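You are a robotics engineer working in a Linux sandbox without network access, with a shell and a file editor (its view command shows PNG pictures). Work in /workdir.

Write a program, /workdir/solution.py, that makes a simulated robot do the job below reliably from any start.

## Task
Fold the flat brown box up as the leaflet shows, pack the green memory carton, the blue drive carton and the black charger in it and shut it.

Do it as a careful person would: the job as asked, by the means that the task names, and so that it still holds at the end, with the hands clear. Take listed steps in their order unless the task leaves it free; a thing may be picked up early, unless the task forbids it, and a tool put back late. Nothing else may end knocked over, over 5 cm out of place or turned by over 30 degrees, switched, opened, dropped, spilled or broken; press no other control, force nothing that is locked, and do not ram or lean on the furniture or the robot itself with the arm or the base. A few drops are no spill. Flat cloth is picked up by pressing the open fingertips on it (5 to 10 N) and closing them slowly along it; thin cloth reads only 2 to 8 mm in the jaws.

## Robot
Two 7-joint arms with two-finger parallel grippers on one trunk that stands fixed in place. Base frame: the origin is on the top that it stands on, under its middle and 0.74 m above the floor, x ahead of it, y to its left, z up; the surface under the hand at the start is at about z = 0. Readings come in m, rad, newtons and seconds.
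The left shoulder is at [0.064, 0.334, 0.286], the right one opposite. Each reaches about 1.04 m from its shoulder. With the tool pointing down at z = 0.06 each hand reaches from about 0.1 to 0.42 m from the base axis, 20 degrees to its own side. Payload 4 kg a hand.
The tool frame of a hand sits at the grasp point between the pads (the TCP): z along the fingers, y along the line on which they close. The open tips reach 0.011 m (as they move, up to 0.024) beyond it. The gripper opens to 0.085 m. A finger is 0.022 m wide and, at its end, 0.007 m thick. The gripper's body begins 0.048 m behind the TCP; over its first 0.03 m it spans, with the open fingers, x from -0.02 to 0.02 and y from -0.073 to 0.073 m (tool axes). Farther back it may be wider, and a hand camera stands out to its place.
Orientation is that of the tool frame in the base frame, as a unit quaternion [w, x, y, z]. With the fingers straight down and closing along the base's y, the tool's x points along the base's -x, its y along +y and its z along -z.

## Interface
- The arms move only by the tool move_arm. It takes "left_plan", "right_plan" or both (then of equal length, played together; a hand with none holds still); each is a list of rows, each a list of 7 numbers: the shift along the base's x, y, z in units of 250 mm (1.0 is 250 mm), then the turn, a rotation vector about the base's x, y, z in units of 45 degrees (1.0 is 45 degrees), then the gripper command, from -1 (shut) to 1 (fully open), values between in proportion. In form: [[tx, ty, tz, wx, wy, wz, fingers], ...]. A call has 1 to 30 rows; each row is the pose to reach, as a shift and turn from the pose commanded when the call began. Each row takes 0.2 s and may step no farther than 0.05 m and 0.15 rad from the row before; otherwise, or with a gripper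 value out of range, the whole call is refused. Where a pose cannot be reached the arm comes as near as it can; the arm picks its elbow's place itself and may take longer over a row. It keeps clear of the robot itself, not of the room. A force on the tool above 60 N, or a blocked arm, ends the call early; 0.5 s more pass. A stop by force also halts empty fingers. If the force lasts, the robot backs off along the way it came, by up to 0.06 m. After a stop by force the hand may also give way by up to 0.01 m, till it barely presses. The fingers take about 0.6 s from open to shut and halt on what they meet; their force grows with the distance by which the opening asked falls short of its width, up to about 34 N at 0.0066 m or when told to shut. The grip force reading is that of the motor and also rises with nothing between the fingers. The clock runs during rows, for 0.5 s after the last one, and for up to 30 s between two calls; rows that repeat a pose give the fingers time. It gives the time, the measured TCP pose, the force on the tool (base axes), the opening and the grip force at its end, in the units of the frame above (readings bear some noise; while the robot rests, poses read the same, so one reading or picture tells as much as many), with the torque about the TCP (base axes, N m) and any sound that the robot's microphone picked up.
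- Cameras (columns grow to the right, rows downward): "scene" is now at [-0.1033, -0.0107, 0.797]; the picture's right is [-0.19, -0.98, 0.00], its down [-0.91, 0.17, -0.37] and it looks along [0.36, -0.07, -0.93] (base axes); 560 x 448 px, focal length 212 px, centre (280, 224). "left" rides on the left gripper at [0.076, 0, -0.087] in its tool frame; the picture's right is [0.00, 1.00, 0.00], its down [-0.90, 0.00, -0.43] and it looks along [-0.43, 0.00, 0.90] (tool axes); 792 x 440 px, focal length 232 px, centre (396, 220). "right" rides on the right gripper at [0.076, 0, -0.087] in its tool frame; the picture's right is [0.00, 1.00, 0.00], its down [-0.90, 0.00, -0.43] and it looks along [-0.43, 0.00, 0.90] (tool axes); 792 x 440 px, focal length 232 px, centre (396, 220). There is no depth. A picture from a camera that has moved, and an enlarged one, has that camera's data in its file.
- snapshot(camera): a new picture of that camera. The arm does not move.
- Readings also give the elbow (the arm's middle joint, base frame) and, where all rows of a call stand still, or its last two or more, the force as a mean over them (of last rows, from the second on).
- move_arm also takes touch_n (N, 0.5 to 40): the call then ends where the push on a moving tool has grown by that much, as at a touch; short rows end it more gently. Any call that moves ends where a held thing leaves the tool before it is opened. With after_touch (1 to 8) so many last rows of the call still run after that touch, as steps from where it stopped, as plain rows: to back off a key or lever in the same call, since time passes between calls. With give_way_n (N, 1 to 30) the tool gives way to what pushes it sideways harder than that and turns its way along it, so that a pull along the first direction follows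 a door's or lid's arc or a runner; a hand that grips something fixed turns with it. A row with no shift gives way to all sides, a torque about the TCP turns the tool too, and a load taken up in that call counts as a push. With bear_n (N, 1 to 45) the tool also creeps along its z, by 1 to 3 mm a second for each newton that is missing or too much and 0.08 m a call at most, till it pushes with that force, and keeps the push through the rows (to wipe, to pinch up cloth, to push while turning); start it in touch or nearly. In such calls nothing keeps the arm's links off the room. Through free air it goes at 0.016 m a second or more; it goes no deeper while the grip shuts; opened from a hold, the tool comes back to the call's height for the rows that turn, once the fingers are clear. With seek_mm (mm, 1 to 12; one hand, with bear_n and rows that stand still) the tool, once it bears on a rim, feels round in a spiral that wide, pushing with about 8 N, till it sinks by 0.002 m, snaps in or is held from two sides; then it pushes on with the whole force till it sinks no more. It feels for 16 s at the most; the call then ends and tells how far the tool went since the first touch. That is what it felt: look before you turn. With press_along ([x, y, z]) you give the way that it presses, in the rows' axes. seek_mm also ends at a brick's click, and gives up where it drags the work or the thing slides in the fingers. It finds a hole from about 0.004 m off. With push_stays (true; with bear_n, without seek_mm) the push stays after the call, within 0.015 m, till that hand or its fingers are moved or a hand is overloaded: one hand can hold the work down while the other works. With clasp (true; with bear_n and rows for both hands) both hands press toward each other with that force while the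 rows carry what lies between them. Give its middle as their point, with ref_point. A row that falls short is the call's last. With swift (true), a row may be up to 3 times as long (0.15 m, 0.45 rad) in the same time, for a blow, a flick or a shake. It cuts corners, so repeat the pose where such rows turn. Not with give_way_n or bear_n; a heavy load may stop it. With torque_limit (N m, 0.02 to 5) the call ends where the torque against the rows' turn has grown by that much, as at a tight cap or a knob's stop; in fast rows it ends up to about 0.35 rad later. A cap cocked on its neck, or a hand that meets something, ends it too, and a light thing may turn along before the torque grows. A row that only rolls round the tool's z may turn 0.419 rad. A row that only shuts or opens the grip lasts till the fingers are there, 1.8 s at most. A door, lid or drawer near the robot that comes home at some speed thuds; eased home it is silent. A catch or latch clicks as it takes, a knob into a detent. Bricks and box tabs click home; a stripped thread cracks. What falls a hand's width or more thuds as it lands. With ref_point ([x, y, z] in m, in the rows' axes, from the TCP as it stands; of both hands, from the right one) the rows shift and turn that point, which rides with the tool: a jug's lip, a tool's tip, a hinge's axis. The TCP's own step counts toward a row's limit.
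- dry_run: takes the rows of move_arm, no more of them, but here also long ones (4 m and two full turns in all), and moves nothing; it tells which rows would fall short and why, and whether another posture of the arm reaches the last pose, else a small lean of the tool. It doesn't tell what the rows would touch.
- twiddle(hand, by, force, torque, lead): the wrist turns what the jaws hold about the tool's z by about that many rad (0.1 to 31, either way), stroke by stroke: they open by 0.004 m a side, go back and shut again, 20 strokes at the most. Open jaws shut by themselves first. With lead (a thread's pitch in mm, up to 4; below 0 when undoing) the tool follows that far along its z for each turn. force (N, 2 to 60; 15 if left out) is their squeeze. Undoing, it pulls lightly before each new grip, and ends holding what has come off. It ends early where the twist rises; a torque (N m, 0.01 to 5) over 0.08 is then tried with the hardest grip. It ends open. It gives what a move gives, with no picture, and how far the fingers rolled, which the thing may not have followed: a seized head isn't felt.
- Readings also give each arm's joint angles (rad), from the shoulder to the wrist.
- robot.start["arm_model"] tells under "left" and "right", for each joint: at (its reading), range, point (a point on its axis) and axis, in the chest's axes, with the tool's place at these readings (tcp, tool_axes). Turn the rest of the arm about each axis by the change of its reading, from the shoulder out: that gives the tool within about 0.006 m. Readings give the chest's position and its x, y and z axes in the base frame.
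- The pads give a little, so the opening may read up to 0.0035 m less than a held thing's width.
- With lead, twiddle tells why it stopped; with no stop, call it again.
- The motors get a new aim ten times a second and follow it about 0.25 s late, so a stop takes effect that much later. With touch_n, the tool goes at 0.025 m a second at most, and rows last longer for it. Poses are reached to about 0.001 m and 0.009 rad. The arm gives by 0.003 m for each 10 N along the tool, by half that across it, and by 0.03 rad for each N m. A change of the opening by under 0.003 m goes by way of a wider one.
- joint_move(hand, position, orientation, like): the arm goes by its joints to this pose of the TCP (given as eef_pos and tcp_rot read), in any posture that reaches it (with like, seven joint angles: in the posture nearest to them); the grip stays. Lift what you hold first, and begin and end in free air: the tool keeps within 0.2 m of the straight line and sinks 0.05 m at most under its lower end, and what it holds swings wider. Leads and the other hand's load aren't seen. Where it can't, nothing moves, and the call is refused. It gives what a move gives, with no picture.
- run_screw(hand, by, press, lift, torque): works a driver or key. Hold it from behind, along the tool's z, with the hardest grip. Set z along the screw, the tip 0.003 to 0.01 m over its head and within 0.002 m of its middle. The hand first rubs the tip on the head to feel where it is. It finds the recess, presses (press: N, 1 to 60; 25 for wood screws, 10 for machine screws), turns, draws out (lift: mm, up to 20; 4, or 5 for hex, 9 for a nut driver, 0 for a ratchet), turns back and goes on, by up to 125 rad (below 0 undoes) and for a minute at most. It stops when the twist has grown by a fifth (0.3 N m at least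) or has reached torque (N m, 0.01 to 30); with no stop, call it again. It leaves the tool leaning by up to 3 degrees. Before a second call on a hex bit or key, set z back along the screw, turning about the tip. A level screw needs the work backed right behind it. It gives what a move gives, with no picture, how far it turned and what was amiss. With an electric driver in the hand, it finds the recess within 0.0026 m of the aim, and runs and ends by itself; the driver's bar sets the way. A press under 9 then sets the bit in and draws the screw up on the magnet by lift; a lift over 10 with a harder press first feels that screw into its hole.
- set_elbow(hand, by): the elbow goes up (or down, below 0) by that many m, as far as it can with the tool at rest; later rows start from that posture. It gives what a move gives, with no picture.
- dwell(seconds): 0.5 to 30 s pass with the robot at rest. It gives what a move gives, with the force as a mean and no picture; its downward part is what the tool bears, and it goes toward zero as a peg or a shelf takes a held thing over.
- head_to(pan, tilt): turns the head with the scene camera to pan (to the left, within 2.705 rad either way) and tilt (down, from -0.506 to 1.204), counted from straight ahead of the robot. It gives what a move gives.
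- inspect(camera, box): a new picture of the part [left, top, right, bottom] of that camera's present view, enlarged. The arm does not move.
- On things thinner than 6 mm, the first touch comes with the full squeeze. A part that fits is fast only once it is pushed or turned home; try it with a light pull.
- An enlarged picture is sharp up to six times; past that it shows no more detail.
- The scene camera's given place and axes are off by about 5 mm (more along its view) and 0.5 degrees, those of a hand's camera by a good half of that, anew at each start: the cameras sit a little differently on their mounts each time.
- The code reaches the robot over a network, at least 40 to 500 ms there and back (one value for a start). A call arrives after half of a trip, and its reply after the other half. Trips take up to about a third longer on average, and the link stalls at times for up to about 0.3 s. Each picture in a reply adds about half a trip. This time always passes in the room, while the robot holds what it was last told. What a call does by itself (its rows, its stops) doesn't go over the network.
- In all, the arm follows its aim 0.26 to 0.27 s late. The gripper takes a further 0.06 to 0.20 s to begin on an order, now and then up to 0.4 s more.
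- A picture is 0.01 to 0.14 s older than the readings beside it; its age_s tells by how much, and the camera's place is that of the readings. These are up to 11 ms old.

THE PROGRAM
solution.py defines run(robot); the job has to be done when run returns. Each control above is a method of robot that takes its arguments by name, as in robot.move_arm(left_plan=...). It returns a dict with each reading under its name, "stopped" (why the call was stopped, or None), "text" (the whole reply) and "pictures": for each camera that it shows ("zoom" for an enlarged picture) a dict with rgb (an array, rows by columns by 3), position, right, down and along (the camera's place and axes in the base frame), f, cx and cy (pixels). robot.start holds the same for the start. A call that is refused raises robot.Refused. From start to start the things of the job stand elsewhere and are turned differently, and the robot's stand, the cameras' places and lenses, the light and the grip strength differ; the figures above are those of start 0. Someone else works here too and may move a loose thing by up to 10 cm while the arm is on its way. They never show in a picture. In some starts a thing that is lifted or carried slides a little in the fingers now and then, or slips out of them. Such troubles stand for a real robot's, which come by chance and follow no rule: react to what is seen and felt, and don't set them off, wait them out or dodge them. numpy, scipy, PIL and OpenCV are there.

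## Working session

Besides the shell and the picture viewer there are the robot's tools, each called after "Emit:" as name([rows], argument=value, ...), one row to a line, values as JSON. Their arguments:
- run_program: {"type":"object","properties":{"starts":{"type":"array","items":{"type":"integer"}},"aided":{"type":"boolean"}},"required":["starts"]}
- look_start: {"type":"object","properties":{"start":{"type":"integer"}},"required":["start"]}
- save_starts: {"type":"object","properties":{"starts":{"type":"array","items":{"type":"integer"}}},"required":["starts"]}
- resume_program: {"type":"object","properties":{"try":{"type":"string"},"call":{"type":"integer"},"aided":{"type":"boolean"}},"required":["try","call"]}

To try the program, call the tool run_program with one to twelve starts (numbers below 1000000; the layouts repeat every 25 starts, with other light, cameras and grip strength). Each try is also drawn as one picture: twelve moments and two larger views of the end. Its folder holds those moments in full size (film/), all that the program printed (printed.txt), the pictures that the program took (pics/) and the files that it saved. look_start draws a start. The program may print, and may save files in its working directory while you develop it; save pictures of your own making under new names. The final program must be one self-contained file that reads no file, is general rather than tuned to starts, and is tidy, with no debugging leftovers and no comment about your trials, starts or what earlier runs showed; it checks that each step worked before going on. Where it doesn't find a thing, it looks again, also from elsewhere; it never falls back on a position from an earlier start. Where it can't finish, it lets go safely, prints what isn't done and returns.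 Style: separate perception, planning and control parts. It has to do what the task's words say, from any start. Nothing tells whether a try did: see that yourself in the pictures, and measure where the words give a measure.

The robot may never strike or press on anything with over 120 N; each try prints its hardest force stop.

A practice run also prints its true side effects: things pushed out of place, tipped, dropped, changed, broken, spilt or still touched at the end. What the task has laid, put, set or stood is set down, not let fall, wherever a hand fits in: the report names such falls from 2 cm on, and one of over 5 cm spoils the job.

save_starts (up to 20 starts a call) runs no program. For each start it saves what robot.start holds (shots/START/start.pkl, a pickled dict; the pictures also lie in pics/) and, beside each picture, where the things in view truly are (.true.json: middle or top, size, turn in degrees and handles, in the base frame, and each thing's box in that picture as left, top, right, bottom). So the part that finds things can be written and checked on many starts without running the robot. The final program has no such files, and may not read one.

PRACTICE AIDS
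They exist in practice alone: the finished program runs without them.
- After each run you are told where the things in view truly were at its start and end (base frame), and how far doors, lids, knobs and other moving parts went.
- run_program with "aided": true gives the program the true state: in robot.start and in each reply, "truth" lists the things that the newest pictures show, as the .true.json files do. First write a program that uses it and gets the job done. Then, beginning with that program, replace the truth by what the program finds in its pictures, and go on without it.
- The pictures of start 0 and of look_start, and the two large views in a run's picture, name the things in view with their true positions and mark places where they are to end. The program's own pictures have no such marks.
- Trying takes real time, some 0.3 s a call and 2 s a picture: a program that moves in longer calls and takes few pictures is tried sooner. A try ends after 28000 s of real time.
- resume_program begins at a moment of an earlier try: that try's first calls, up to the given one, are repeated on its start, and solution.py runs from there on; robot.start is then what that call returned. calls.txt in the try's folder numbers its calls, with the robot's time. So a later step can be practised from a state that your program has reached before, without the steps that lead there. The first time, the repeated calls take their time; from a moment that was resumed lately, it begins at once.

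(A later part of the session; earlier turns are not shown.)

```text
truly, at the start (base frame, m): flat brown box middle [0.156, -0.06, 0.002], turned -95.0 degrees; green memory carton middle [0.163, 0.216, 0.009], turned 134.0 degrees; flat brown box inside top [0.157, -0.06, 0.003], turned -95.0 degrees; blue drive carton middle [0.175, 0.363, 0.009], turned 102.0 degrees; black charger middle [0.169, -0.266, 0.012], turned -64.0 degrees; leaflet middle [0.532, -0.069, 0.133], turned -92.0 degrees; duct tape middle [0.53, 0.41, 0.024], turned -90.0 degrees; flat brown box lid flap middle [0.407, -0.082, 0.002], turned to 0.0 degrees (shut 90.0, open 0.0); flat brown box right lid wing middle [0.321, -0.189, 0.002], turned to 0.0 degrees (shut 90.0, open 0.0); flat brown box lid middle [0.328, -0.075, 0.002], turned to -0.0 degrees (shut 90.0, open 0.0); rubber stamp middle [0.56, -0.35, 0.039], turned -110.0 degrees; flat brown box right back ear middle [0.233, -0.191, 0.002], turned to 0.0 degrees (shut 90.0, open 0.0); flat brown box back wall middle [0.244, -0.068, 0.002], turned to -0.0 degrees (shut 90.0, open 0.0); flat brown box left lid wing middle [0.341, 0.038, 0.002], turned to 0.0 degrees (shut 90.0, open 0.0); flat brown box left back ear middle [0.254, 0.056, 0.002], turned to 0.0 degrees (shut 90.0, open 0.0); flat brown box right side middle [0.145, -0.184, 0.002], turned to 0.0 degrees (shut 90.0, open 0.0)
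truly, at the end (base frame, m): flat brown box inside top [0.254, 0.118, 0.003], turned 180.0 degrees; flat brown box wall top middle [0.254, 0.184, 0.047], turned to 89.2 degrees (shut 90.0, open 0.0); flat brown box front wall middle [0.254, 0.187, 0.024], turned to 89.3 degrees (shut 90.0, open 0.0); flat brown box inner wall middle [0.254, 0.18, 0.025], turned to 89.9 degrees (shut 90.0, open 0.0); flat brown box lid flap middle [0.254, 0.175, 0.027], turned to 86.1 degrees (shut 90.0, open 0.0); flat brown box left lid wing middle [0.35, 0.116, 0.029], turned to 93.3 degrees (shut 90.0, open 0.0); flat brown box left side middle [0.355, 0.12, 0.024], turned to 90.0 degrees (shut 90.0, open 0.0); flat brown box lid middle [0.254, 0.113, 0.046], turned to 93.5 degrees (shut 90.0, open 0.0); rubber stamp middle [0.56, -0.35, 0.039], turned -110.0 degrees; duct tape middle [0.53, 0.41, 0.024], turned -90.0 degrees; leaflet middle [0.532, -0.069, 0.133], turned -92.0 degrees; flat brown box back wall middle [0.254, 0.053, 0.024], turned to 87.2 degrees (shut 90.0, open 0.0); hole punch lever middle [0.52, -0.492, 0.058], turned to -0.0 degrees (shut 0.0, open 16.0); flat brown box right lid wing middle [0.158, 0.116, 0.029], turned to 93.3 degrees (shut 90.0, open 0.0); flat brown box right side middle [0.152, 0.12, 0.024], turned to 89.5 degrees (shut 90.0, open 0.0); small screwdriver middle [0.231, 0.539, 0.076], turned -90.0 degrees
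truly, parts that move: flat brown box lid flap turns from 90 (shut) to 0 (open) degrees: 0 at the start, 0 to 115.1 on the way, 86.1 at the end; flat brown box right lid wing turns from 90 (shut) to 0 (open) degrees: 0 at the start, 0 to 158.4 on the way, 93.3 at the end; flat brown box lid turns from 90 (shut) to 0 (open) degrees: -0 at the start, -0.2 to 93.5 on the way, 93.5 at the end; flat brown box right back ear turns from 90 (shut) to 0 (open) degrees: 0 at the start, -4.7 to 150.2 on the way, 89.4 at the end; flat brown box back wall turns from 90 (shut) to 0 (open) degrees: -0 at the start, -0.2 to 90.6 on the way, 87.2 at the end; flat brown box left lid wing turns from 90 (shut) to 0 (open) degrees: 0 at the start, 0 to 158.3 on the way, 93.3 at the end; flat brown box left back ear turns from 90 (shut) to 0 (open) degrees: 0 at the start, -2.6 to 152.5 on the way, 89.4 at the end; flat brown box right side turns from 90 (shut) to 0 (open) degrees: 0 at the start, 0 to 136.7 on the way, 89.5 at the end
The box is folded, packed and shut.

start 421: the program ran to its end; ended at 861 s after 433 calls; force stops 0; side effects: none; picture: runs/076_start421/film.png
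truly, at the start (base frame, m): flat brown box middle [0.226, -0.075, 0.002], turned 86.0 degrees; green memory carton middle [0.286, -0.289, 0.009], turned 174.0 degrees; flat brown box inside top [0.224, -0.075, 0.003], turned 86.0 degrees; blue drive carton middle [0.186, -0.314, 0.009], turned 177.0 degrees; black charger middle [0.243, 0.182, 0.012], turned -90.0 degrees; flat brown box inner wall middle [0.366, -0.085, 0.002], turned to 0.0 degrees (shut 90.0, open 0.0); bracket screw middle [0.24, -0.589, 0.014], turned 90.0 degrees; flat brown box wall top middle [0.341, -0.083, 0.002], turned to -0.0 degrees (shut 90.0, open 0.0); bracket screw middle [0.24, -0.621, 0.014], turned 90.0 degrees; screw rack middle [0.24, -0.605, 0.007], turned 90.0 degrees; small screwdriver middle [0.12, -0.589, 0.076], turned 90.0 degrees; flat brown box right front ear middle [0.326, 0.042, 0.002], turned to -0.0 degrees (shut 90.0, open 0.0); bracket screw middle [0.24, -0.653, 0.014], turned 90.0 degrees; flat brown box front wall middle [0.315, -0.081, 0.002], turned to -0.0 degrees (shut 90.0, open 0.0); flat brown box left front ear middle [0.309, -0.205, 0.002], turned to -0.0 degrees (shut 90.0, open 0.0)
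truly, at the end (base frame, m): flat brown box middle [0.25, -0.12, 0.002], turned 0.0 degrees; flat brown box inside top [0.25, -0.118, 0.003], turned 0.0 degrees; flat brown box wall top middle [0.25, -0.184, 0.047], turned to 89.2 degrees (shut 90.0, open 0.0); flat brown box front wall middle [0.25, -0.187, 0.024], turned to 89.3 degrees (shut 90.0, open 0.0); flat brown box inner wall middle [0.25, -0.18, 0.025], turned to 89.9 degrees (shut 90.0, open 0.0); flat brown box lid flap middle [0.25, -0.176, 0.022], turned to 85.5 degrees (shut 90.0, open 0.0); flat brown box right side middle [0.351, -0.119, 0.024], turned to 90.1 degrees (shut 90.0, open 0.0); flat brown box right lid wing middle [0.346, -0.115, 0.026], turned to 91.0 degrees (shut 90.0, open 0.0); flat brown box lid middle [0.249, -0.114, 0.043], turned to 94.4 degrees (shut 90.0, open 0.0); flat brown box back wall middle [0.249, -0.053, 0.024], turned to 88.7 degrees (shut 90.0, open 0.0); flat brown box left lid wing middle [0.153, -0.117, 0.026], turned to 93.1 degrees (shut 90.0, open 0.0); flat brown box left side middle [0.148, -0.121, 0.024], turned to 89.6 degrees (shut 90.0, open 0.0); screw rack middle [0.24, -0.605, 0.007], turned 90.0 degrees; small screwdriver middle [0.12, -0.589, 0.076], turned 90.0 degrees; screwdriver stand middle [0.12, -0.59, 0.023], turned 90.0 degrees
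truly, parts that move: flat brown box inner wall turns from 90 (shut) to 0 (open) degrees: 0 at the start, -6.9 to 108.3 on the way, 89.9 at the end; flat brown box wall top turns from 90 (shut) to 0 (open) degrees: -0 at the start, -0 to 99.1 on the way, 89.2 at the end; flat brown box right front ear turns from 90 (shut) to 0 (open) degrees: -0 at the start, -1.9 to 150 on the way, 89.6 at the end; flat brown box front wall turns from 90 (shut) to 0 (open) degrees: -0 at the start, -0.1 to 91.9 on the way, 89.3 at the end; flat brown box left front ear turns from 90 (shut) to 0 (open) degrees: -0 at the start, -10.5 to 147.3 on the way, 89.6 at the end; flat brown box left side turns from 90 (shut) to 0 (open) degrees: 0 at the start, 0 to 139.4 on the way, 89.6 at the end; flat brown box left back ear turns from 90 (shut) to 0 (open) degrees: 0 at the start, -10.4 to 150.5 on the way, 89.5 at the end; flat brown box right side turns from 90 (shut) to 0 (open) degrees: 0 at the start, 0 to 135.3 on the way, 90.1 at the end
pack the black charger: the black charger does not lie as it did
The box is folded, packed and shut.

start 424: the program ran to its end; ended at 800 s after 422 calls; force stops 0; side effects: none; picture: runs/076_start424/film.png
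truly, at the start (base frame, m): flat brown box middle [0.23, -0.005, 0.002], turned 66.0 degrees; green memory carton middle [0.208, -0.256, 0.009], turned -42.0 degrees; flat brown box inside top [0.228, -0.005, 0.003], turned 66.0 degrees; blue drive carton middle [0.041, -0.156, 0.009], turned -31.0 degrees; black charger middle [0.178, 0.257, 0.012], turned -73.0 degrees; flat brown box right front ear middle [0.364, 0.072, 0.002], turned to -0.0 degrees (shut 90.0, open 0.0); flat brown box right side middle [0.28, 0.109, 0.002], turned to 0.0 degrees (shut 90.0, open 0.0); flat brown box inner wall middle [0.359, -0.062, 0.002], turned to -0.0 degrees (shut 90.0, open 0.0); flat brown box wall top middle [0.335, -0.051, 0.002], turned to -0.0 degrees (shut 90.0, open 0.0); flat brown box front wall middle [0.312, -0.041, 0.002], turned to -0.0 degrees (shut 90.0, open 0.0); flat brown box right back ear middle [0.198, 0.144, 0.002], turned to 0.0 degrees (shut 90.0, open 0.0); flat brown box left front ear middle [0.264, -0.156, 0.002], turned to -0.0 degrees (shut 90.0, open 0.0); flat brown box back wall middle [0.148, 0.031, 0.002], turned to -0.0 degrees (shut 90.0, open 0.0); flat brown box right lid wing middle [0.114, 0.17, 0.002], turned to 0.0 degrees (shut 90.0, open 0.0)
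truly, at the end (base frame, m): flat brown box middle [0.254, -0.117, 0.002], turned 0.0 degrees; flat brown box inside top [0.254, -0.115, 0.003], turned 0.0 degrees; flat brown box wall top middle [0.254, -0.18, 0.046], turned to 92.6 degrees (shut 90.0, open 0.0); flat brown box front wall middle [0.254, -0.183, 0.024], turned to 89.4 degrees (shut 90.0, open 0.0); flat brown box inner wall middle [0.254, -0.176, 0.024], turned to 86.5 degrees (shut 90.0, open 0.0); flat brown box right side middle [0.355, -0.116, 0.024], turned to 89.9 degrees (shut 90.0, open 0.0); flat brown box right lid wing middle [0.35, -0.113, 0.026], turned to 91.4 degrees (shut 90.0, open 0.0); flat brown box lid middle [0.254, -0.111, 0.043], turned to 93.5 degrees (shut 90.0, open 0.0); flat brown box back wall middle [0.254, -0.05, 0.024], turned to 89.6 degrees (shut 90.0, open 0.0); flat brown box left lid wing middle [0.158, -0.113, 0.026], turned to 93.5 degrees (shut 90.0, open 0.0); flat brown box left side middle [0.152, -0.117, 0.024], turned to 89.5 degrees (shut 90.0, open 0.0); screw rack middle [0.19, -0.555, 0.007], turned 90.0 degrees; small screwdriver middle [0.07, -0.539, 0.076], turned 90.0 degrees; screwdriver stand middle [0.07, -0.54, 0.023], turned 90.0 degrees
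truly, parts that move: flat brown box right front ear turns from 90 (shut) to 0 (open) degrees: -0 at the start, -5.7 to 147.8 on the way, 89.6 at the end; flat brown box right side turns from 90 (shut) to 0 (open) degrees: 0 at the start, 0 to 137.2 on the way, 89.9 at the end; flat brown box inner wall turns from 90 (shut) to 0 (open) degrees: -0 at the start, -4.5 to 106.8 on the way, 86.5 at the end; flat brown box wall top turns from 90 (shut) to 0 (open) degrees: -0 at the start, -0 to 99 on the way, 92.6 at the end; flat brown box front wall turns from 90 (shut) to 0 (open) degrees: -0 at the start, -0.1 to 90.8 on the way, 89.4 at the end; flat brown box right back ear turns from 90 (shut) to 0 (open) degrees: 0 at the start, -5.7 to 151 on the way, 89.5 at the end; flat brown box left front ear turns from 90 (shut) to 0 (open) degrees: -0 at the start, -5.8 to 146.2 on the way, 89.6 at the end; flat brown box back wall turns from 90 (shut) to 0 (open) degrees: -0 at the start, -0.3 to 90.6 on the way, 89.6 at the end
The box is folded, packed and shut.
```

```bash
cd /workdir; cat dev/ends.py; python3 dev/ends.py 076; cat runs/076_start409/printed.txt; grep -n -i "stop" runs/076_start409/calls.txt | head
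```

```text
import cv2,numpy as np,glob,sys,json,re
tiles=[]
for d in sorted(glob.glob('/workdir/runs/%s*'%sys.argv[1])):
    z=sorted(glob.glob(d+'/pics/*_zoom.png'),key=lambda f:int(f.split('/')[-1].split('_')[0]))
    pair=[]
    for f in (z[-3],z[-1]):
        im=cv2.imread(f); c=json.load(open(f[:-4]+'.json'))
        s=1 if int(d.split('start')[1])%25 in (0,1,5,8,11,18,20) else -1
        def px(p):
            q=np.array(p)-c['position']; return np.array([c['cx']+c['f']*(q@c['right'])/(q@c['along']),c['cy']+c['f']*(q@c['down'])/(q@c['along'])])
        m=px([0.25,s*0.11,0.02]); r=np.linalg.norm(px([0.25,s*0.11+0.13,0.02])-m)
        t=cv2.resize(cv2.getRectSubPix(im,(int(2*r),int(2*r)),tuple(map(float,m))),(240,240),interpolation=cv2.INTER_CUBIC)
        t=np.clip(t.astype(float)*110/t.mean(),0,255).astype(np.uint8)
        cv2.putText(t,d.split('start')[1],(3,15),0,0.5,(0,255,255),1); pair.append(t)
    tiles.append(np.hstack(pair))
while len(tiles)%3: tiles.append(tiles[0]*0)
cv2.imwrite('/tmp/v.png',np.vstack([np.hstack(tiles[i:i+3]) for i in range(0,len(tiles),3)]))
raise the front wall: a move was stopped: stopped in row 1 (left hand): the force on the tool passed its limit at 60 N (the readings are from after the stop); the commanded pose is now the measured one
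The box is folded, packed and shut.
```

View /tmp/v.png

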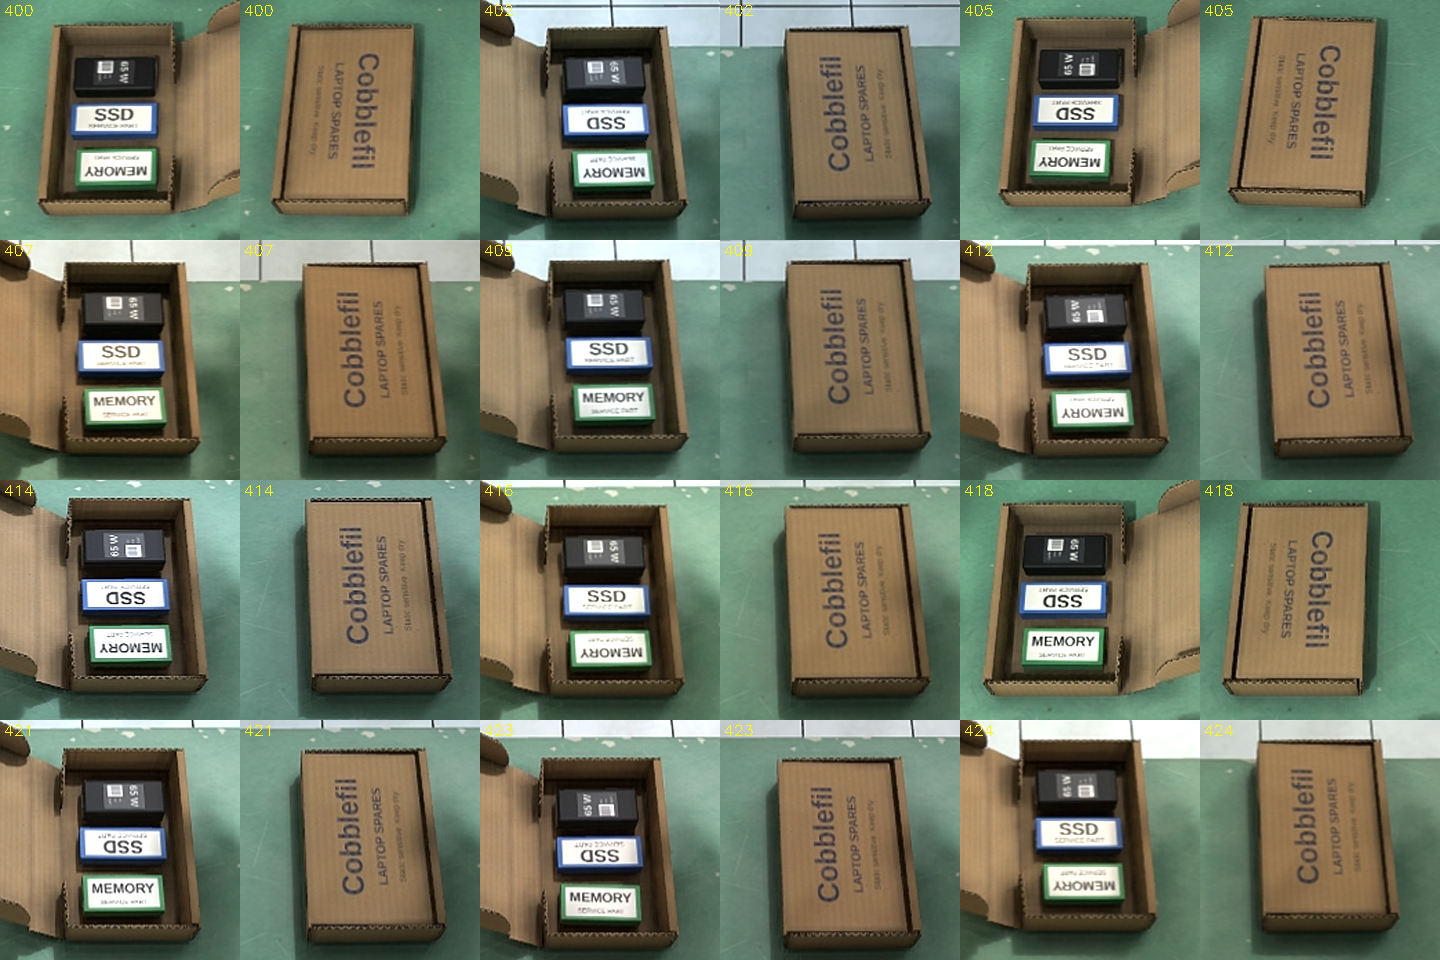

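```bash
cd /workdir; head -5 runs/076_start409/calls.txt | cut -c1-300; ls runs/076_start409; grep -n "def raise_front" -A60 src/5_job.py
```

```text
1 6.2 s move_arm
2 7.8 s head_to
3 8.2 s snapshot
4 8.8 s inspect
5 9.4 s snapshot
calls.txt
film
film.png
pics
printed.txt
solution.py
468:    def raise_front(self):
469-        """Curl the tip of the front up, scoop it into the jaws and lift it about the front crease."""
470-        arms = self.arms
471-        self.fresh_look(*FRONT)
472-        self.bring_box(FRONT_STATION)
473-        if self.box.angle('front wall') > 35:
474-            return
475-        place = self.box.place
476-        self.hold_base()
477-        pusher = Pusher(place.point(0, -115.3), place.axis(0, -1), FRONT_LEAN)
478-        radius = self.wedge('right', pusher, 46.2, 9.5, min(sum(map(self.box.angle, FRONT)), 20))
479-        arms.move('right', *(pusher.wedging(angle, radius + angle / 22) for angle in np.linspace(3, 60, 20)))
480-        arms.wait(2)
481-        arms.move('right', pusher.at(58, 38), pusher.at(58, 70), step=0.01)
482-
483-        def jaws(wall, tilt, gap, back=0.0):
484-            y, z = -WALL_CREASE - 48.8 * cos(wall), CARD / 2 + 48.8 * sin(wall)
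485-            return front_jaws(place, y - 24.5 * sin(tilt) - back, z + 24.5 * cos(tilt), tilt, gap)
486-
487-        arms.travel(right=[jaws(0, 38, 0.044, back=42).raised(0.06)])
488-        arms.move('right', jaws(0, 38, 0.044, back=42), step=0.015)
489-        if arms.move('right', jaws(0, 38, 0.044), step=0.005, touch_n=8):
490-            raise Trouble('the edge of the card did not go into the jaws')
491-        arms.grip('right', 0.0)
492-        arms.move('right', *(jaws(wall, 38 * (1 - wall / 85), 0.0) for wall in np.linspace(0, 97, 22)))
493-        arms.wait(6)
494-        arms.move('right', *(jaws(wall, min(90 - wall, 25), 0.0) for wall in np.linspace(95, 55, 8)))
495-        arms.grip('right', 0.03)
496-        arms.move('right', arms.aim['right'].backed(0.05))
497-        arms.lift('left', 0.06)
498-        self.box = self.box.folded({'front wall': 52, 'wall top': 10, 'inner wall': 10})
499-        self.look(*FRONT)
500-        self.require('front wall', 35)
501-
502-    def bend_inner_wall(self):
503-        """Push the top of the raised front inward and down over the ears.
504-
505-        While the crease is stiff, the ears may hold the fingers up; it is then bent once more.
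506-        """
507-        arms, place = self.arms, self.box.place
508-
509-        def fingers(*points):
510-            return [front_jaws(place, y - 6.5 * cos(22), z - 6.5 * sin(22), 22, 0.0) for y, z in points]
511-
512-        bend = fingers((-60, 76), (-45, 73), (-40, 66), (-42, 58), (-44, 52), (-45, 46))
513-        for _ in range(2):
514-            arms.come_over('right', *fingers((-145, 66)), self.safe_height())
515-            arms.move('right', *fingers((-90, 72)), step=0.01)
516-            arms.move('right', *bend, step=0.004)
517-            arms.wait(4)
518-            held_up = arms.measured('right').pos[2] - bend[-1].pos[2]
519-            arms.move('right', *fingers((-52, 62), (-75, 85), (-110, 100), (-140, 100)), step=0.012)
520-            if held_up < 0.0085:
521-                return
522-
523-    def roll_inner_wall(self):
524-        """One pad stands the front wall up while the tip of the other rolls the inner wall over."""
525-        arms, place, gap = self.arms, self.box.place, 0.04
526-        arms.come_over('right', outer_pad(place, -140, 29, 48, gap), self.safe_height())
527-        walls = [(-WALL_CREASE - 36 * cos(wall) - 1.5 * sin(wall), 1.5 + 36 * sin(wall) - 1.5 * cos(wall), 48)
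528-                 for wall in (55, 75, 91)]
```

```bash
cd /workdir; cat src/4_control.py
```

```text
# ======================================================================================================
# Control: moving the arms and taking pictures
# ======================================================================================================

MOST_CALLS_A_MOVE = 16
DRAG_FORCE = 6
ARM_STIFFNESS = 2.5  # newtons for each millimetre that a push is aimed beyond the card


class Mirror:
    """The robot as seen in a mirror, left for right, so that one plan serves rooms that lie either way."""
    FLIP, FLIP_QUATERNION = np.array([1, -1, 1]), np.array([1, -1, 1, -1])

    def __init__(self, robot, reading):
        self.robot, self.Refused = robot, robot.Refused
        self.start = self.reflect(reading)

    def reflect(self, reply):
        image = dict(reply)
        for hand, other in OTHER.items():
            if f'{other}_eef_pos' in reply:
                image.update({f'{hand}_{key}': reply[f'{other}_{key}'] for key in ('finger_gap', 'joint angles')})
                image.update({f'{hand}_{key}': self.FLIP * reply[f'{other}_{key}']
                              for key in ('eef_pos', 'ft_force', 'elbow')})
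                image[f'{hand}_tcp_rot'] = self.FLIP_QUATERNION * reply[f'{other}_tcp_rot']
        image['pictures'] = {OTHER.get(camera, camera): self.reflect_picture(picture)
                             for camera, picture in reply.get('pictures', {}).items()}
        return image

    def reflect_picture(self, picture):
        rgb = np.ascontiguousarray(picture['rgb'][:, ::-1])
        return {**picture, 'rgb': rgb, 'cx': rgb.shape[1] - picture['cx'], 'right': -self.FLIP * picture['right'],
                **{key: self.FLIP * picture[key] for key in ('position', 'down', 'along')}}

    def move_arm(self, **arguments):
        plans = {f'{OTHER[hand]}_plan': (np.array(arguments.pop(f'{hand}_plan')) * (1, -1, 1, -1, 1, -1, 1)).tolist()
                 for hand in HANDS if f'{hand}_plan' in arguments}
        return self.reflect(self.robot.move_arm(**plans, **arguments))

    def joint_move(self, hand, position, orientation, like):
        return self.reflect(self.robot.joint_move(hand=OTHER[hand], position=(self.FLIP * position).tolist(),
                                                  orientation=(self.FLIP_QUATERNION * orientation).tolist(), like=like))

    def dwell(self, seconds):
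        return self.reflect(self.robot.dwell(seconds=seconds))

    def snapshot(self, camera):
        return self.reflect(self.robot.snapshot(camera=OTHER.get(camera, camera)))

    def inspect(self, camera, box):
        """The box is in the pixels of the real picture."""
        return self.reflect(self.robot.inspect(camera=OTHER.get(camera, camera), box=box))


class Arms:
    """Runs paths of poses on the robot and keeps track of the pose that each hand was last told."""

    def __init__(self, robot):
        self.robot = robot
        self.reading = robot.start
        self.sounds = []
        self.moves = 0
        self.laden = set()
        self.aim = {hand: self.measured(hand) for hand in HANDS}

    def call(self, control, **arguments):
        try:
            reply = getattr(self.robot, control)(**arguments)
        except self.robot.Refused as refusal:
            raise Trouble(f'{control} was refused: {refusal}') from refusal
        self.reading = {**self.reading, **reply}
        self.sounds += re.findall(r'\w+', str(reply.get('heard') or ''))
        return reply

    def measured(self, hand):
        w, x, y, z = self.reading[f'{hand}_tcp_rot']
        return Pose(np.array(self.reading[f'{hand}_eef_pos']), Rotation.from_quat([x, y, z, w]), self.gap(hand))

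    def gap(self, hand):
        return self.reading[f'{hand}_finger_gap']

    def force(self, hand):
        return np.array(self.reading[f'{hand}_ft_force'])

    def wait(self, seconds):
        self.call('dwell', seconds=seconds)

    def steady_force(self, hand):
        self.wait(0.6)
        return self.force(hand)

    def take_bearings(self, hand):
        """Count further moves from where the hand really is."""
        self.aim[hand] = self.measured(hand).opened(self.aim[hand].gap)

    def rows(self, hand, path):
        start = self.aim[hand]
        return [[*map(float, (pose.pos - start.pos) / 0.25),
                 *map(float, (pose.rot * start.rot.inv()).as_rotvec() / (np.pi / 4)),
                 float(np.clip(2 * pose.gap / FULL_GAP - 1, -1, 1))] for pose in path]

    def fell_short(self, hand):
        """Whether the hand is farther from its aim than the load on it explains."""
        distance, turned = self.measured(hand).apart(self.aim[hand])
        load = np.linalg.norm(self.force(hand))
        return distance > 0.007 + 0.001 * load or turned > 3 + 0.4 * load

    def is_carrying(self, hand):
        return hand in self.laden and self.aim[hand].gap == 0 and self.gap(hand) > 0.016

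    def play(self, paths, **options):
        """Run one path a hand, together. Returns whether a touch, if one was asked for, ended them early.

        Card that slides off the fingers also stops the robot; the paths then go on from where it stands.
        """
        restarts = 0 if any(map(self.is_carrying, paths)) else 8
        for _ in range(MOST_CALLS_A_MOVE):
            if not any(paths.values()):
                return False
            length = min(max(map(len, paths.values())), 30)
            part = {hand: (path + (path[-1:] or [self.aim[hand]]) * length)[:length] for hand, path in paths.items()}
            plans = {f'{hand}_plan': self.rows(hand, path) for hand, path in part.items()}
            stopped = self.call('move_arm', **plans, **options)['stopped']
            self.moves += 1
            for hand, path in part.items():
                self.aim[hand] = path[-1]
                if stopped or 'bear_n' in options or self.fell_short(hand):
                    self.take_bearings(hand)
            if not stopped:
                paths = {hand: path[length:] and straight_path(self.aim[hand], path[length:length + 1], 0.049, 8.5)
                         + path[length + 1:] for hand, path in paths.items()}
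            elif 'left the tool' in stopped and restarts:
                row = re.search(r'row (\d+)', stopped)
                row = min(max(int(row.group(1)), 1), length) if row else 1
                paths = {hand: straight_path(self.aim[hand], [part[hand][row - 1]], 0.045, 8) + path[row:]
                         for hand, path in paths.items()}
                restarts -= 1
            elif 'touch_n' in options and 'left the tool' not in stopped:
                return True
            else:
                raise Trouble(f'a move was stopped: {stopped}')
        raise Trouble('a move did not come to its end')

    def move(self, hand, *targets, step=0.045, swing=8, **options):
        """Go through the targets along straight lines."""
        return self.play({hand: straight_path(self.aim[hand], targets, step, swing)}, **options)

    def travel(self, **targets):
        """Take each named hand through its list of targets in free air, and check that it got there."""
        for _ in range(2):
            self.play({hand: travel_path(hand, self.aim[hand], self.reading[f'{hand}_joint angles'][6], poses)
                       for hand, poses in targets.items()})
            for hand in targets:
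                self.take_bearings(hand)
            misses = {hand: self.aim[hand].apart(poses[-1]) for hand, poses in targets.items()}
            targets = {hand: [targets[hand][-1].at_least(self.aim[hand].pos[2]), targets[hand][-1]]
                       for hand, (distance, turned) in misses.items() if distance > 0.012 or turned > 4}
            if not targets:
                return
        raise Trouble('a hand did not get to its place')

    def come_over(self, hand, pose, height):
        """Cross to the pose at a safe height and come down to it."""
        self.travel(**{hand: [self.aim[hand].at_least(height), pose.at_least(height), pose]})

    def grip(self, hand, gap):
        self.laden.discard(hand)
        self.move(hand, self.aim[hand].opened(gap))

    def grip_item(self, hand):
        self.grip(hand, 0.0)
        self.laden.add(hand)

    def lift(self, hand, by):
        self.move(hand, self.aim[hand].raised(by))
        self.take_bearings(hand)

    def go_to_rest(self, height):
        """Take the hands up to the height, then to their rest poses."""
        away = [hand for hand in HANDS if self.aim[hand].apart(rest_pose(hand))[0] > 0.012]
        if away:
            self.travel(**{hand: [self.aim[hand].at_least(height), rest_pose(hand)] for hand in away})
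        for hand in away:
            pose = self.aim[hand]
            if elbow_swing(hand, pose, np.array(self.reading[f'{hand}_elbow'])) > 0.06:
                x, y, z, w = pose.rot.as_quat().tolist()
                self.call('joint_move', hand=hand, position=pose.pos.tolist(), orientation=[w, x, y, z],
                          like=REST_JOINTS)
                self.take_bearings(hand)

    def press(self, hand, pose, force, height):
        """Press the shut fingers down at the pose and keep the push while the other hand works."""
        self.come_over(hand, pose.raised(0.012), height)
        touched = self.move(hand, pose.raised(-0.01), step=0.003, touch_n=4)
        if not touched or self.aim[hand].pos[2] > pose.pos[2] + 0.007:
            raise Trouble(f'the {hand} hand met nothing at the height where it meant to press')
        self.move(hand, self.aim[hand], bear_n=force, push_stays=True, press_along=[0, 0, -1])

    def drag(self, hand, pose, shift, height):
        """Press the shut fingers lightly on a loose thing and slide it along."""
        self.press(hand, pose, DRAG_FORCE, height)
        self.move(hand, self.aim[hand].shifted(shift), step=0.005, bear_n=DRAG_FORCE, press_along=[0, 0, -1])
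        self.lift(hand, 0.06)

    def picture(self, camera, window=None):
        if window is None:
            return self.call('snapshot', camera=camera)['pictures'][camera]
        return self.call('inspect', camera=camera, box=window)['pictures']['zoom']
```

```bash
cd /workdir; sed -n 1,470p src/5_job.py
```

```text
# ======================================================================================================
# The job
# ======================================================================================================

SIDES = [side_name(side, 'side') for side in (-1, 1)]
WINGS = [side_name(side, 'lid wing') for side in (-1, 1)]
FRONT = ['front wall', 'wall top', 'inner wall']
MOST_SECONDS = 2400


class Job:
    """The steps of the leaflet, each with its check. A step that fails is tried again from a fresh look."""

    def __init__(self, robot):
        self.arms = Arms(robot)
        self.cameras = self.window = self.walls = self.box = None
        self.views, self.looked_after = [], None
        self.lies, self.fallen, self.parked, self.packed = {}, {}, set(), set()
        self.failed_grasps = []
        self.latched = False

    def steps(self):
        steps = [('look round', self.face_the_room, ()),
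                 ('find the flat box', self.survey, ()),
                 ('clear the bench', self.clear_the_way, ())]
        steps += [(f'fold up the {side_name(side, "side")}', self.fold_side, (side,)) for side in (1, -1)]
        steps += [(f'fold in the {ear_name(side, end)}', self.fold_ear, (side, end))
                  for side in (1, -1) for end in (-1, 1)]
        steps += [('raise the front wall', self.raise_front, ()),
                  ('roll the inner wall over and latch it', self.latch_front, ()),
                  ('fold up the back wall', self.fold_back_wall, ())]
        steps += [(f'fold the {name}', self.fold_lid_part, (name,)) for name in (*WINGS[::-1], 'lid flap')]
        steps += [('stand the box on its base', self.stand_tray, ())]
        steps += [(f'pack the {item.name}', self.pack, (item,)) for item in ITEMS]
        return steps + [('shut the lid', self.shut_lid, ())]

    def say(self, text):
        """Print the text, with left and right as they are in the room."""
        if isinstance(self.arms.robot, Mirror):
            text = re.sub(r'(left|right)(?= (hand|side|front|back|lid))', lambda word: OTHER[word.group(1)], text)
        print(text)

    def attempt(self, title, step, arguments, tries=6):
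        """Returns whether the step got done."""
        for _ in range(tries):
            try:
                step(*arguments)
                return True
            except (Trouble, ValueError, ArithmeticError, cv2.error) as trouble:
                self.say(f'{title}: {trouble}')
                self.let_go()
            if self.arms.reading['time_s'] > MOST_SECONDS:
                break
        return False

    def run(self):
        steps = self.steps()
        while steps and self.attempt(*steps[0]):
            steps.pop(0)
        if steps:
            self.say('Not done: ' + '; '.join(title for title, _, _ in steps) + '.')
        else:
            self.say('The box is folded, packed and shut.')

    # ---- looking

    def safe_height(self):
        top = self.box.outline_points()[:, 2].max() if self.box else 0.15
        return max(top + 0.05, 0.10)

    def view(self, camera):
        return self.cameras.view(camera, self.arms.picture(camera))

    def overview(self):
        return self.cameras.view('scene', self.arms.picture('scene', self.window))

    def look(self, *free):
        """From the rest poses, find the box's place and the named angles anew."""
        self.arms.go_to_rest(self.safe_height())
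        self.views = [self.overview()] + [self.view(hand) for hand in HANDS]
        self.box = track_box(self.views, self.box, free)
        self.looked_after = self.arms.moves

    def fresh_look(self, *free):
        """Look, unless nothing has been moved since the last look."""
        if self.looked_after != self.arms.moves:
            self.look(*free)

    def confirm_box(self, *hands, slack=5):
        """Check that the box still lies where the plan has it."""
        seen = next(box_guesses([self.overview()] + [self.view(hand) for hand in hands], self.box, ()))
        distance, turned = seen.place.strays(self.box.place)
        if distance > slack or turned > slack / 2:
            raise Trouble('the box has moved')

    def require(self, name, least, most=120):
        if not least <= self.box.angle(name) <= most:
            raise Trouble(f'the {name} stands at {self.box.angle(name):.0f} degrees')

    def face_the_room(self):
        """Aim the head at the work. The front of the box needs room on the right: if that is scarce, mirror all."""
        self.arms.go_to_rest(0.0)
        self.arms.call('head_to', pan=0.0, tilt=1.15)
        picture = self.arms.picture('scene')
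        view = plain_view('scene', picture, bench_colour([picture]))
        right_end, left_end, far_end = bench_ends(view)
        if left_end + right_end > 0.02:
            self.arms = Arms(Mirror(self.arms.robot, self.arms.reading))
            right_end, left_end = -left_end, -right_end
        self.window, self.walls = work_window(view), wall_balls(right_end, left_end, far_end)

    def survey(self):
        """Find the blank, and calibrate the cameras on it from several sides."""
        arms = self.arms
        arms.go_to_rest(0.0)
        pictures = [('scene', arms.picture('scene', self.window))] + [(hand, arms.picture(hand)) for hand in HANDS]
        for hand in HANDS:
            arms.travel(**{hand: viewpoints(hand)[:1]})
            pictures.append((hand, arms.picture(hand)))
            arms.go_to_rest(0.0)
        self.cameras = Cameras(pictures)
        self.box = self.cameras.blank
        self.views, self.looked_after = [self.cameras.view(*pair) for pair in pictures], arms.moves

    def locate(self, item):
        """Find the item in the last views, or else from other viewpoints."""
        lie = find_item(self.views[:1], item, CARD)
        if not lie or not lies_in_tray(lie, self.box.place):
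            lie = find_item(self.views, item)
        if item in self.fallen:
            lie = find_fallen_item(self.views + self.fallen[item], item) or lie
        for index, hand in itertools.product((2, 1, 0), HANDS):
            if not lie:
                self.arms.travel(**{hand: [viewpoints(hand)[index].at_least(self.safe_height())]})
                self.views.append(self.view(hand))
                self.arms.go_to_rest(self.safe_height())
                lie = find_item(self.views[-1:], item)
                if not lie and item in self.fallen:
                    lie = find_fallen_item(self.views[-1:], item, self.views[:-1])
        if not lie:
            raise Trouble(f'the {item.name} is nowhere to be seen')
        self.lies[item] = lie
        return lie

    def look_closely(self, hand, item):
        """The item's lie by the hand's camera, which is over it. A view that shows it elsewhere is kept."""
        lie, view = self.lies[item], self.view(hand)
        seen = find_item([view], item, min(lie.floor, CARD))
        if not seen or not seen.named_like(lie).agrees_with(lie):
            seen = find_fallen_item([view], item, self.views, near=lie)
        if not seen or not seen.named_like(lie).agrees_with(lie):
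            self.fallen[item] = [view] if seen else []
            raise Trouble(f'the {item.name} does not lie as it did')
        return seen.named_like(lie)

    # ---- letting go

    def let_go(self):
        """Open what is gripped, back off along the fingers and go to rest."""
        arms, self.looked_after = self.arms, None
        for hand in HANDS:
            try:
                arms.take_bearings(hand)
                if arms.aim[hand].pos[2] < 0.2 and arms.gap(hand) > 0.001:
                    arms.grip(hand, arms.gap(hand) + 0.016)
                    arms.move(hand, arms.aim[hand].backed(0.05), step=0.02)
                    arms.take_bearings(hand)
            except Trouble as trouble:
                self.say(f'letting go: {trouble}')
        try:
            arms.go_to_rest(self.safe_height())
        except Trouble as trouble:
            self.say(f'letting go: {trouble}')

    # ---- moving the items

    def fixed_obstacles(self, in_tray):
        return np.concatenate([self.walls, card_balls(self.box, in_tray)])

    def obstacles_round(self, item):
        in_tray = lies_in_tray(self.lies[item], self.box.place)
        others = [item_balls(other, at) for other, at in self.lies.items() if other is not item and not in_tray]
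        return np.concatenate([self.fixed_obstacles(in_tray), COLUMN_BALLS + (0, 0, 0, COLUMN_MARGIN), *others])

    def plan_move(self, item, slot=None):
        """The grasp and goal with which to take the item from where it was seen to the slot, or else out of the way."""
        lie, bench = self.lies[item], BenchMap(self.views, self.box, self.lies, item)
        goals = dict.fromkeys(HANDS, [(0.0, slot)]) if slot else waiting_places(bench, self.box, self.lies, item)
        return plan_transfer(bench, item, lie, self.obstacles_round(item), goals, self.fixed_obstacles(in_tray=True),
                             PACKING_DEPTH if slot else item.height - 4, self.failed_grasps)

    def transfer(self, grasp, goal):
        """Pick an item up and set it down at the goal; if that fails, put it back."""
        arms, hand, item = self.arms, grasp.hand, grasp.item
        height = carry_height(self.box, grasp, self.lies[item], goal)
        self.take(grasp)
        self.fallen[item] = []
        origin = arms.aim[hand]
        try:
            self.set_down(hand, grasp.setting_down(goal, 0), height)
        except Trouble:
            if arms.is_carrying(hand):
                self.set_down(hand, origin.opened(item.width / 1000), height)
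            raise
        del self.fallen[item]
        self.lies[item] = goal

    def take(self, grasp):
        """Look at the item from close by, and grip it. The grasp counts as failed until the item is held."""
        arms, hand, item = self.arms, grasp.hand, grasp.item
        planned = grasp.pose(self.lies[item], 36)
        self.failed_grasps.append(planned)
        arms.come_over(hand, planned.raised(0.06), self.safe_height())
        lie = self.look_closely(hand, item)
        in_tray = lies_in_tray(lie, self.box.place)
        around = grasp.pose(lie, TRAY_PLAY if in_tray and lie.is_flat else BENCH_PLAY)
        above = around.shifted(lie.tipping.apply(UP) * (0.045 if in_tray else grasp.depth / 1000 + 0.012))
        arms.move(hand, above)
        arms.move(hand, around, step=0.005, touch_n=5)
        if arms.aim[hand].apart(around)[0] < 0.005:
            arms.grip_item(hand)
        if not arms.is_carrying(hand) or abs(1000 * arms.gap(hand) - item.width + 1.5) > 4:
            arms.grip(hand, around.gap)
            arms.move(hand, above)
            raise Trouble(f'the fingers did not get a square grip on the {item.name}')
        self.failed_grasps.clear()

    def set_down(self, hand, pose, height):
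        """Carry the held item over the pose, lower it till it touches, and let it go."""
        arms, holding = self.arms, pose.opened(0.0)
        arms.travel(**{hand: [arms.aim[hand].at_least(pose.pos[2] + height), holding.raised(height),
                              holding.raised(min(height, 0.058))]})
        if not arms.is_carrying(hand):
            raise Trouble('the item has slipped out of the fingers')
        arms.move(hand, holding.raised(-0.008), step=0.005, touch_n=3)
        if arms.aim[hand].pos[2] > pose.pos[2] + 0.016:
            raise Trouble('the item came down on something')
        arms.grip(hand, pose.gap + RELEASE_PLAY / 1000)
        arms.lift(hand, 0.06)

    def make_room(self, item):
        """Slide the box away from an item that cannot be taken, or else the item into the open."""
        lie = self.lies[item]
        if self.latched and not self.box.tipped and distance_to_box(item, lie, self.box) < 0.08:
            self.slide_box(retreat_from(lie))
        elif lie.is_flat:
            bench = BenchMap(self.views, self.box, self.lies, item)
            hand, pose, shift = plan_drag(bench, item, lie, self.obstacles_round(item), self.failed_grasps)
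            self.failed_grasps.append(pose)
            self.arms.drag(hand, pose, shift, self.safe_height())

    def park(self, item):
        """Set the item down outside the work strip. If there is no room to take it, make room for the next try."""
        self.parked.add(item)
        try:
            plan = self.plan_move(item)
        except Trouble:
            if not lies_in_tray(self.lies[item], self.box.place):
                self.make_room(item)
            raise
        self.transfer(*plan)

    def must_move(self, item):
        lie = self.locate(item)
        return is_in_the_way(item, lie, self.box) or lie.y > 0 and self.box.is_flat and item not in self.parked

    def clear_the_way(self):
        """Park every item that lies where the box or the hands will need room, or on the wrong side of the blank."""
        def urgency(item):
            lie = self.lies[item]
            return lies_in_tray(lie, self.box.place), lie.y < 0, lie.x + 0.5 * abs(lie.y)

        for _ in range(2 * len(ITEMS) + 1):
            self.fresh_look()
            blocking = [item for item in ITEMS if item not in self.packed and self.must_move(item)]
            if not blocking:
                return
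            self.park(max(blocking, key=urgency))
        raise Trouble('items still lie in the way')

    def is_packed(self, item):
        """Any sighting will do, as the walls hide or shade a part of the item in some views."""
        def sightings():
            yield from (find_item([view], item, CARD) for view in self.views)
            yield find_fallen_item(self.views, item, near=self.lies.get(item))

        return any(lie and lies_packed(item, lie, self.box.place) for lie in sightings())

    def put_in_slot(self, item):
        self.packed.discard(item)
        self.bring_box(LID_STATION, slack=40)
        self.locate(item)
        x, y, _ = self.box.place.point(item.slot, SLOT_Y)
        try:
            plan = self.plan_move(item, Lie(x, y, self.box.place.yaw, CARD))
        except Trouble:
            self.park(item)
            raise
        self.transfer(*plan)
        self.look('back wall', 'lid')
        if not self.is_packed(item):
            self.fallen[item] = []
            raise Trouble(f'the {item.name} does not lie in its place')

    def is_crammed(self):
        """Whether all items lie flat in the tray, but so close together that the fingers fail to take them again."""
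        return len(self.failed_grasps) > 1 and all(
            lie.is_flat and lies_in_tray(lie, self.box.place) for lie in map(self.locate, ITEMS))

    def pack(self, item):
        """Set the item down in its slot, and again any earlier one that has left its own.

        An item that has fallen is taken up and set down properly, by way of the bench if it lies on the box.
        """
        def comes_later(other):
            return not (other in self.fallen and lies_in_tray(self.lies[other], self.box.place))

        self.fresh_look('back wall', 'lid')
        if self.is_crammed():
            self.packed.update(ITEMS)
            return
        for other in list(self.fallen):
            if not lies_free(self.locate(other), self.box):
                self.park(other)
                self.look('back wall', 'lid')
        for other in sorted(ITEMS[:ITEMS.index(item) + 1], key=comes_later):
            if other in self.fallen or not self.is_packed(other):
                self.put_in_slot(other)
            self.packed.add(other)

    # ---- moving the box

    def slide_blank(self, goal):
        """Take the flat blank between the two hands, by its edges, and slide it to the goal."""
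        arms, places = self.arms, places_between(self.box.place, goal, pitch=3)
        edges = plan_clasp(places)
        arms.travel(**{hand: [edges[hand](places[0], 10).raised(0.08)] for hand in HANDS})
        self.confirm_box(*HANDS)
        for off, up, step in ((10, 0.01, 0.045), (10, 0, 0.004), (-2.5, 0, 0.004)):
            arms.play({hand: straight_path(arms.aim[hand], [edges[hand](places[0], off).raised(up)], step, 8)
                       for hand in HANDS})
        arms.play({hand: [edges[hand](place, -2.5) for place in places] for hand in HANDS})
        arms.play({hand: [edges[hand](goal, off) for off in (1, 5, 9)] for hand in HANDS})
        self.box = replace(self.box, place=goal)

    def slide_box(self, goal):
        """Pinch a wall that stands and slide the box to the goal by it."""
        arms, start = self.arms, self.box.place
        swing = wrap(goal.yaw - start.yaw)
        places = places_between(start, goal, swing % 360 if swing < -120 else swing)
        if self.latched and abs(swing) < 30:
            hand, path = 'right', [front_jaws(place, RIM_MIDDLE, ABOVE_ITEMS, 0, 0.0) for place in places]
        else:
            hand, path = plan_carry(self.box, 1, places)
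        jaws = path[0].opened(0.04)
        arms.come_over(hand, jaws.raised(0.06), self.safe_height())
        self.confirm_box(OTHER[hand])
        if arms.move(hand, jaws, step=0.005, touch_n=6):
            raise Trouble('the fingers came down on the wall')
        arms.grip(hand, 0.0)
        arms.move(hand, *path[1:])
        arms.grip(hand, 0.04)
        arms.lift(hand, 0.06)
        self.box = replace(self.box, place=goal)

    def is_at(self, station, slack=12):
        distance, turned = self.box.place.strays(station)
        return distance < slack and turned < slack / 2

    def bring_box(self, station, slack=12):
        """Bring the part-folded box to the station, by a wall that already stands."""
        for _ in range(3):
            if self.is_at(station, slack):
                return
            self.clear_the_way()
            self.slide_box(station)
            self.look(*[name for name in SIDES if self.box.angle(name) > 45 and not self.latched])
        raise Trouble('the box did not follow the hand')

    def bring_blank(self):
        for _ in range(4):
            self.clear_the_way()
            station = SIDES_STATION if sin(self.box.place.yaw) > 0 else TURNING_STATION
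            if self.is_at(station):
                return
            self.slide_blank(station)
        raise Trouble('the blank did not follow the hands')

    # ---- folding

    def hold(self, hand, pose, force, slack=5):
        self.arms.press(hand, pose, force, self.safe_height())
        self.confirm_box(OTHER[hand], slack=slack)

    def wedge(self, hand, pusher, length, force, angle=0.0):
        """Push the fingers against the free edge of a panel; returns the radius at which they push with the force."""
        arms, low = self.arms, max((length - 10) * sin(angle) - 4, -2.2)
        arms.come_over(hand, pusher.at(length + 8, low + 7), self.safe_height())
        arms.move(hand, pusher.at(length + 8, low), step=0.003)
        radius = length - 5.5
        while radius > length - 17:
            arms.move(hand, pusher.at(radius * cos(angle), low), step=0.003)
            load = arms.steady_force(hand)
            push = load @ pusher.out - 0.25 * max(load[2], 0)
            radius -= min(4, (force - push) / ARM_STIFFNESS)
            if push > 0.7 * force:
                return radius
        if angle < 5:
            raise Trouble('the fingers did not meet the edge of the card')
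        return length - 10

    def fold_panel(self, hand, pusher, name, length, force, top, seconds):
        """Swing a panel that lies on the bench up and past upright, and hold it there so that the crease sets."""
        arms, start = self.arms, max(self.box.angle(name), 0.0)
        radius = self.wedge(hand, pusher, length, force, start)
        near = min(radius, length - 8)

        def arc(angle):
            return pusher.behind(angle, np.interp(angle, (55, 90), (radius, near)))

        rising = [pusher.wedging(angle, radius) for angle in (2, 4, 7, 10, 14, 18, 22, 26, 30, 35, 40, 45, 50, 55)
                  if angle > start]
        arms.move(hand, *rising, *map(arc, np.linspace(max(start, 60), top, 16)))
        arms.wait(seconds)
        arms.move(hand, *map(arc, np.linspace(top, 50, 9)))
        arms.lift(hand, 0.06)
        arms.lift(OTHER[hand], 0.06)
        self.box = self.box.folded({name: top - 60})
        self.look(name)

    def fold_side(self, side):
        name = side_name(side, 'side')
        self.fresh_look(name)
        if side < 0:
            self.bring_box(SIDES_STATION)
        else:
            self.bring_blank()
        if self.box.angle(name) < 74:
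            hand, pusher, hold = plan_side_fold(self.box.place, side)
            self.hold(OTHER[hand], hold, 35)
            self.fold_panel(hand, pusher, name, SIDE_LENGTH, force=15, top=140, seconds=10)
        self.require(name, 70)

    def fold_ear(self, side, end):
        arms, name, top = self.arms, ear_name(side, end), 150
        self.fresh_look(name)
        self.require(side_name(side, 'side'), 55)
        self.bring_box(SIDES_STATION, slack=20)
        hand, at, hold = plan_ear_fold(self.box, side, end, top)
        self.hold(OTHER[hand], hold, 20)
        arms.come_over(hand, at(-35), self.safe_height())
        arms.move(hand, *map(at, np.linspace(-28, top, 20)))
        arms.wait(5)
        arms.move(hand, *map(at, np.linspace(top, 55, 10)))
        arms.lift(hand, 0.07)
        arms.lift(OTHER[hand], 0.07)
        self.box = self.box.folded({name: 85})
        self.look(name, side_name(side, 'side'))
        self.require(name, 45)

    def hold_base(self):
        place = self.box.place
        rot = attitude(place.axis(0, 1), (place.axis(1, 0), 8), (place.axis(0, 1), 28))
        self.hold('left', tips_on(place.point(5, 28, CARD), rot), 35)

    def raise_front(self):
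        """Curl the tip of the front up, scoop it into the jaws and lift it about the front crease."""
        arms = self.arms
```

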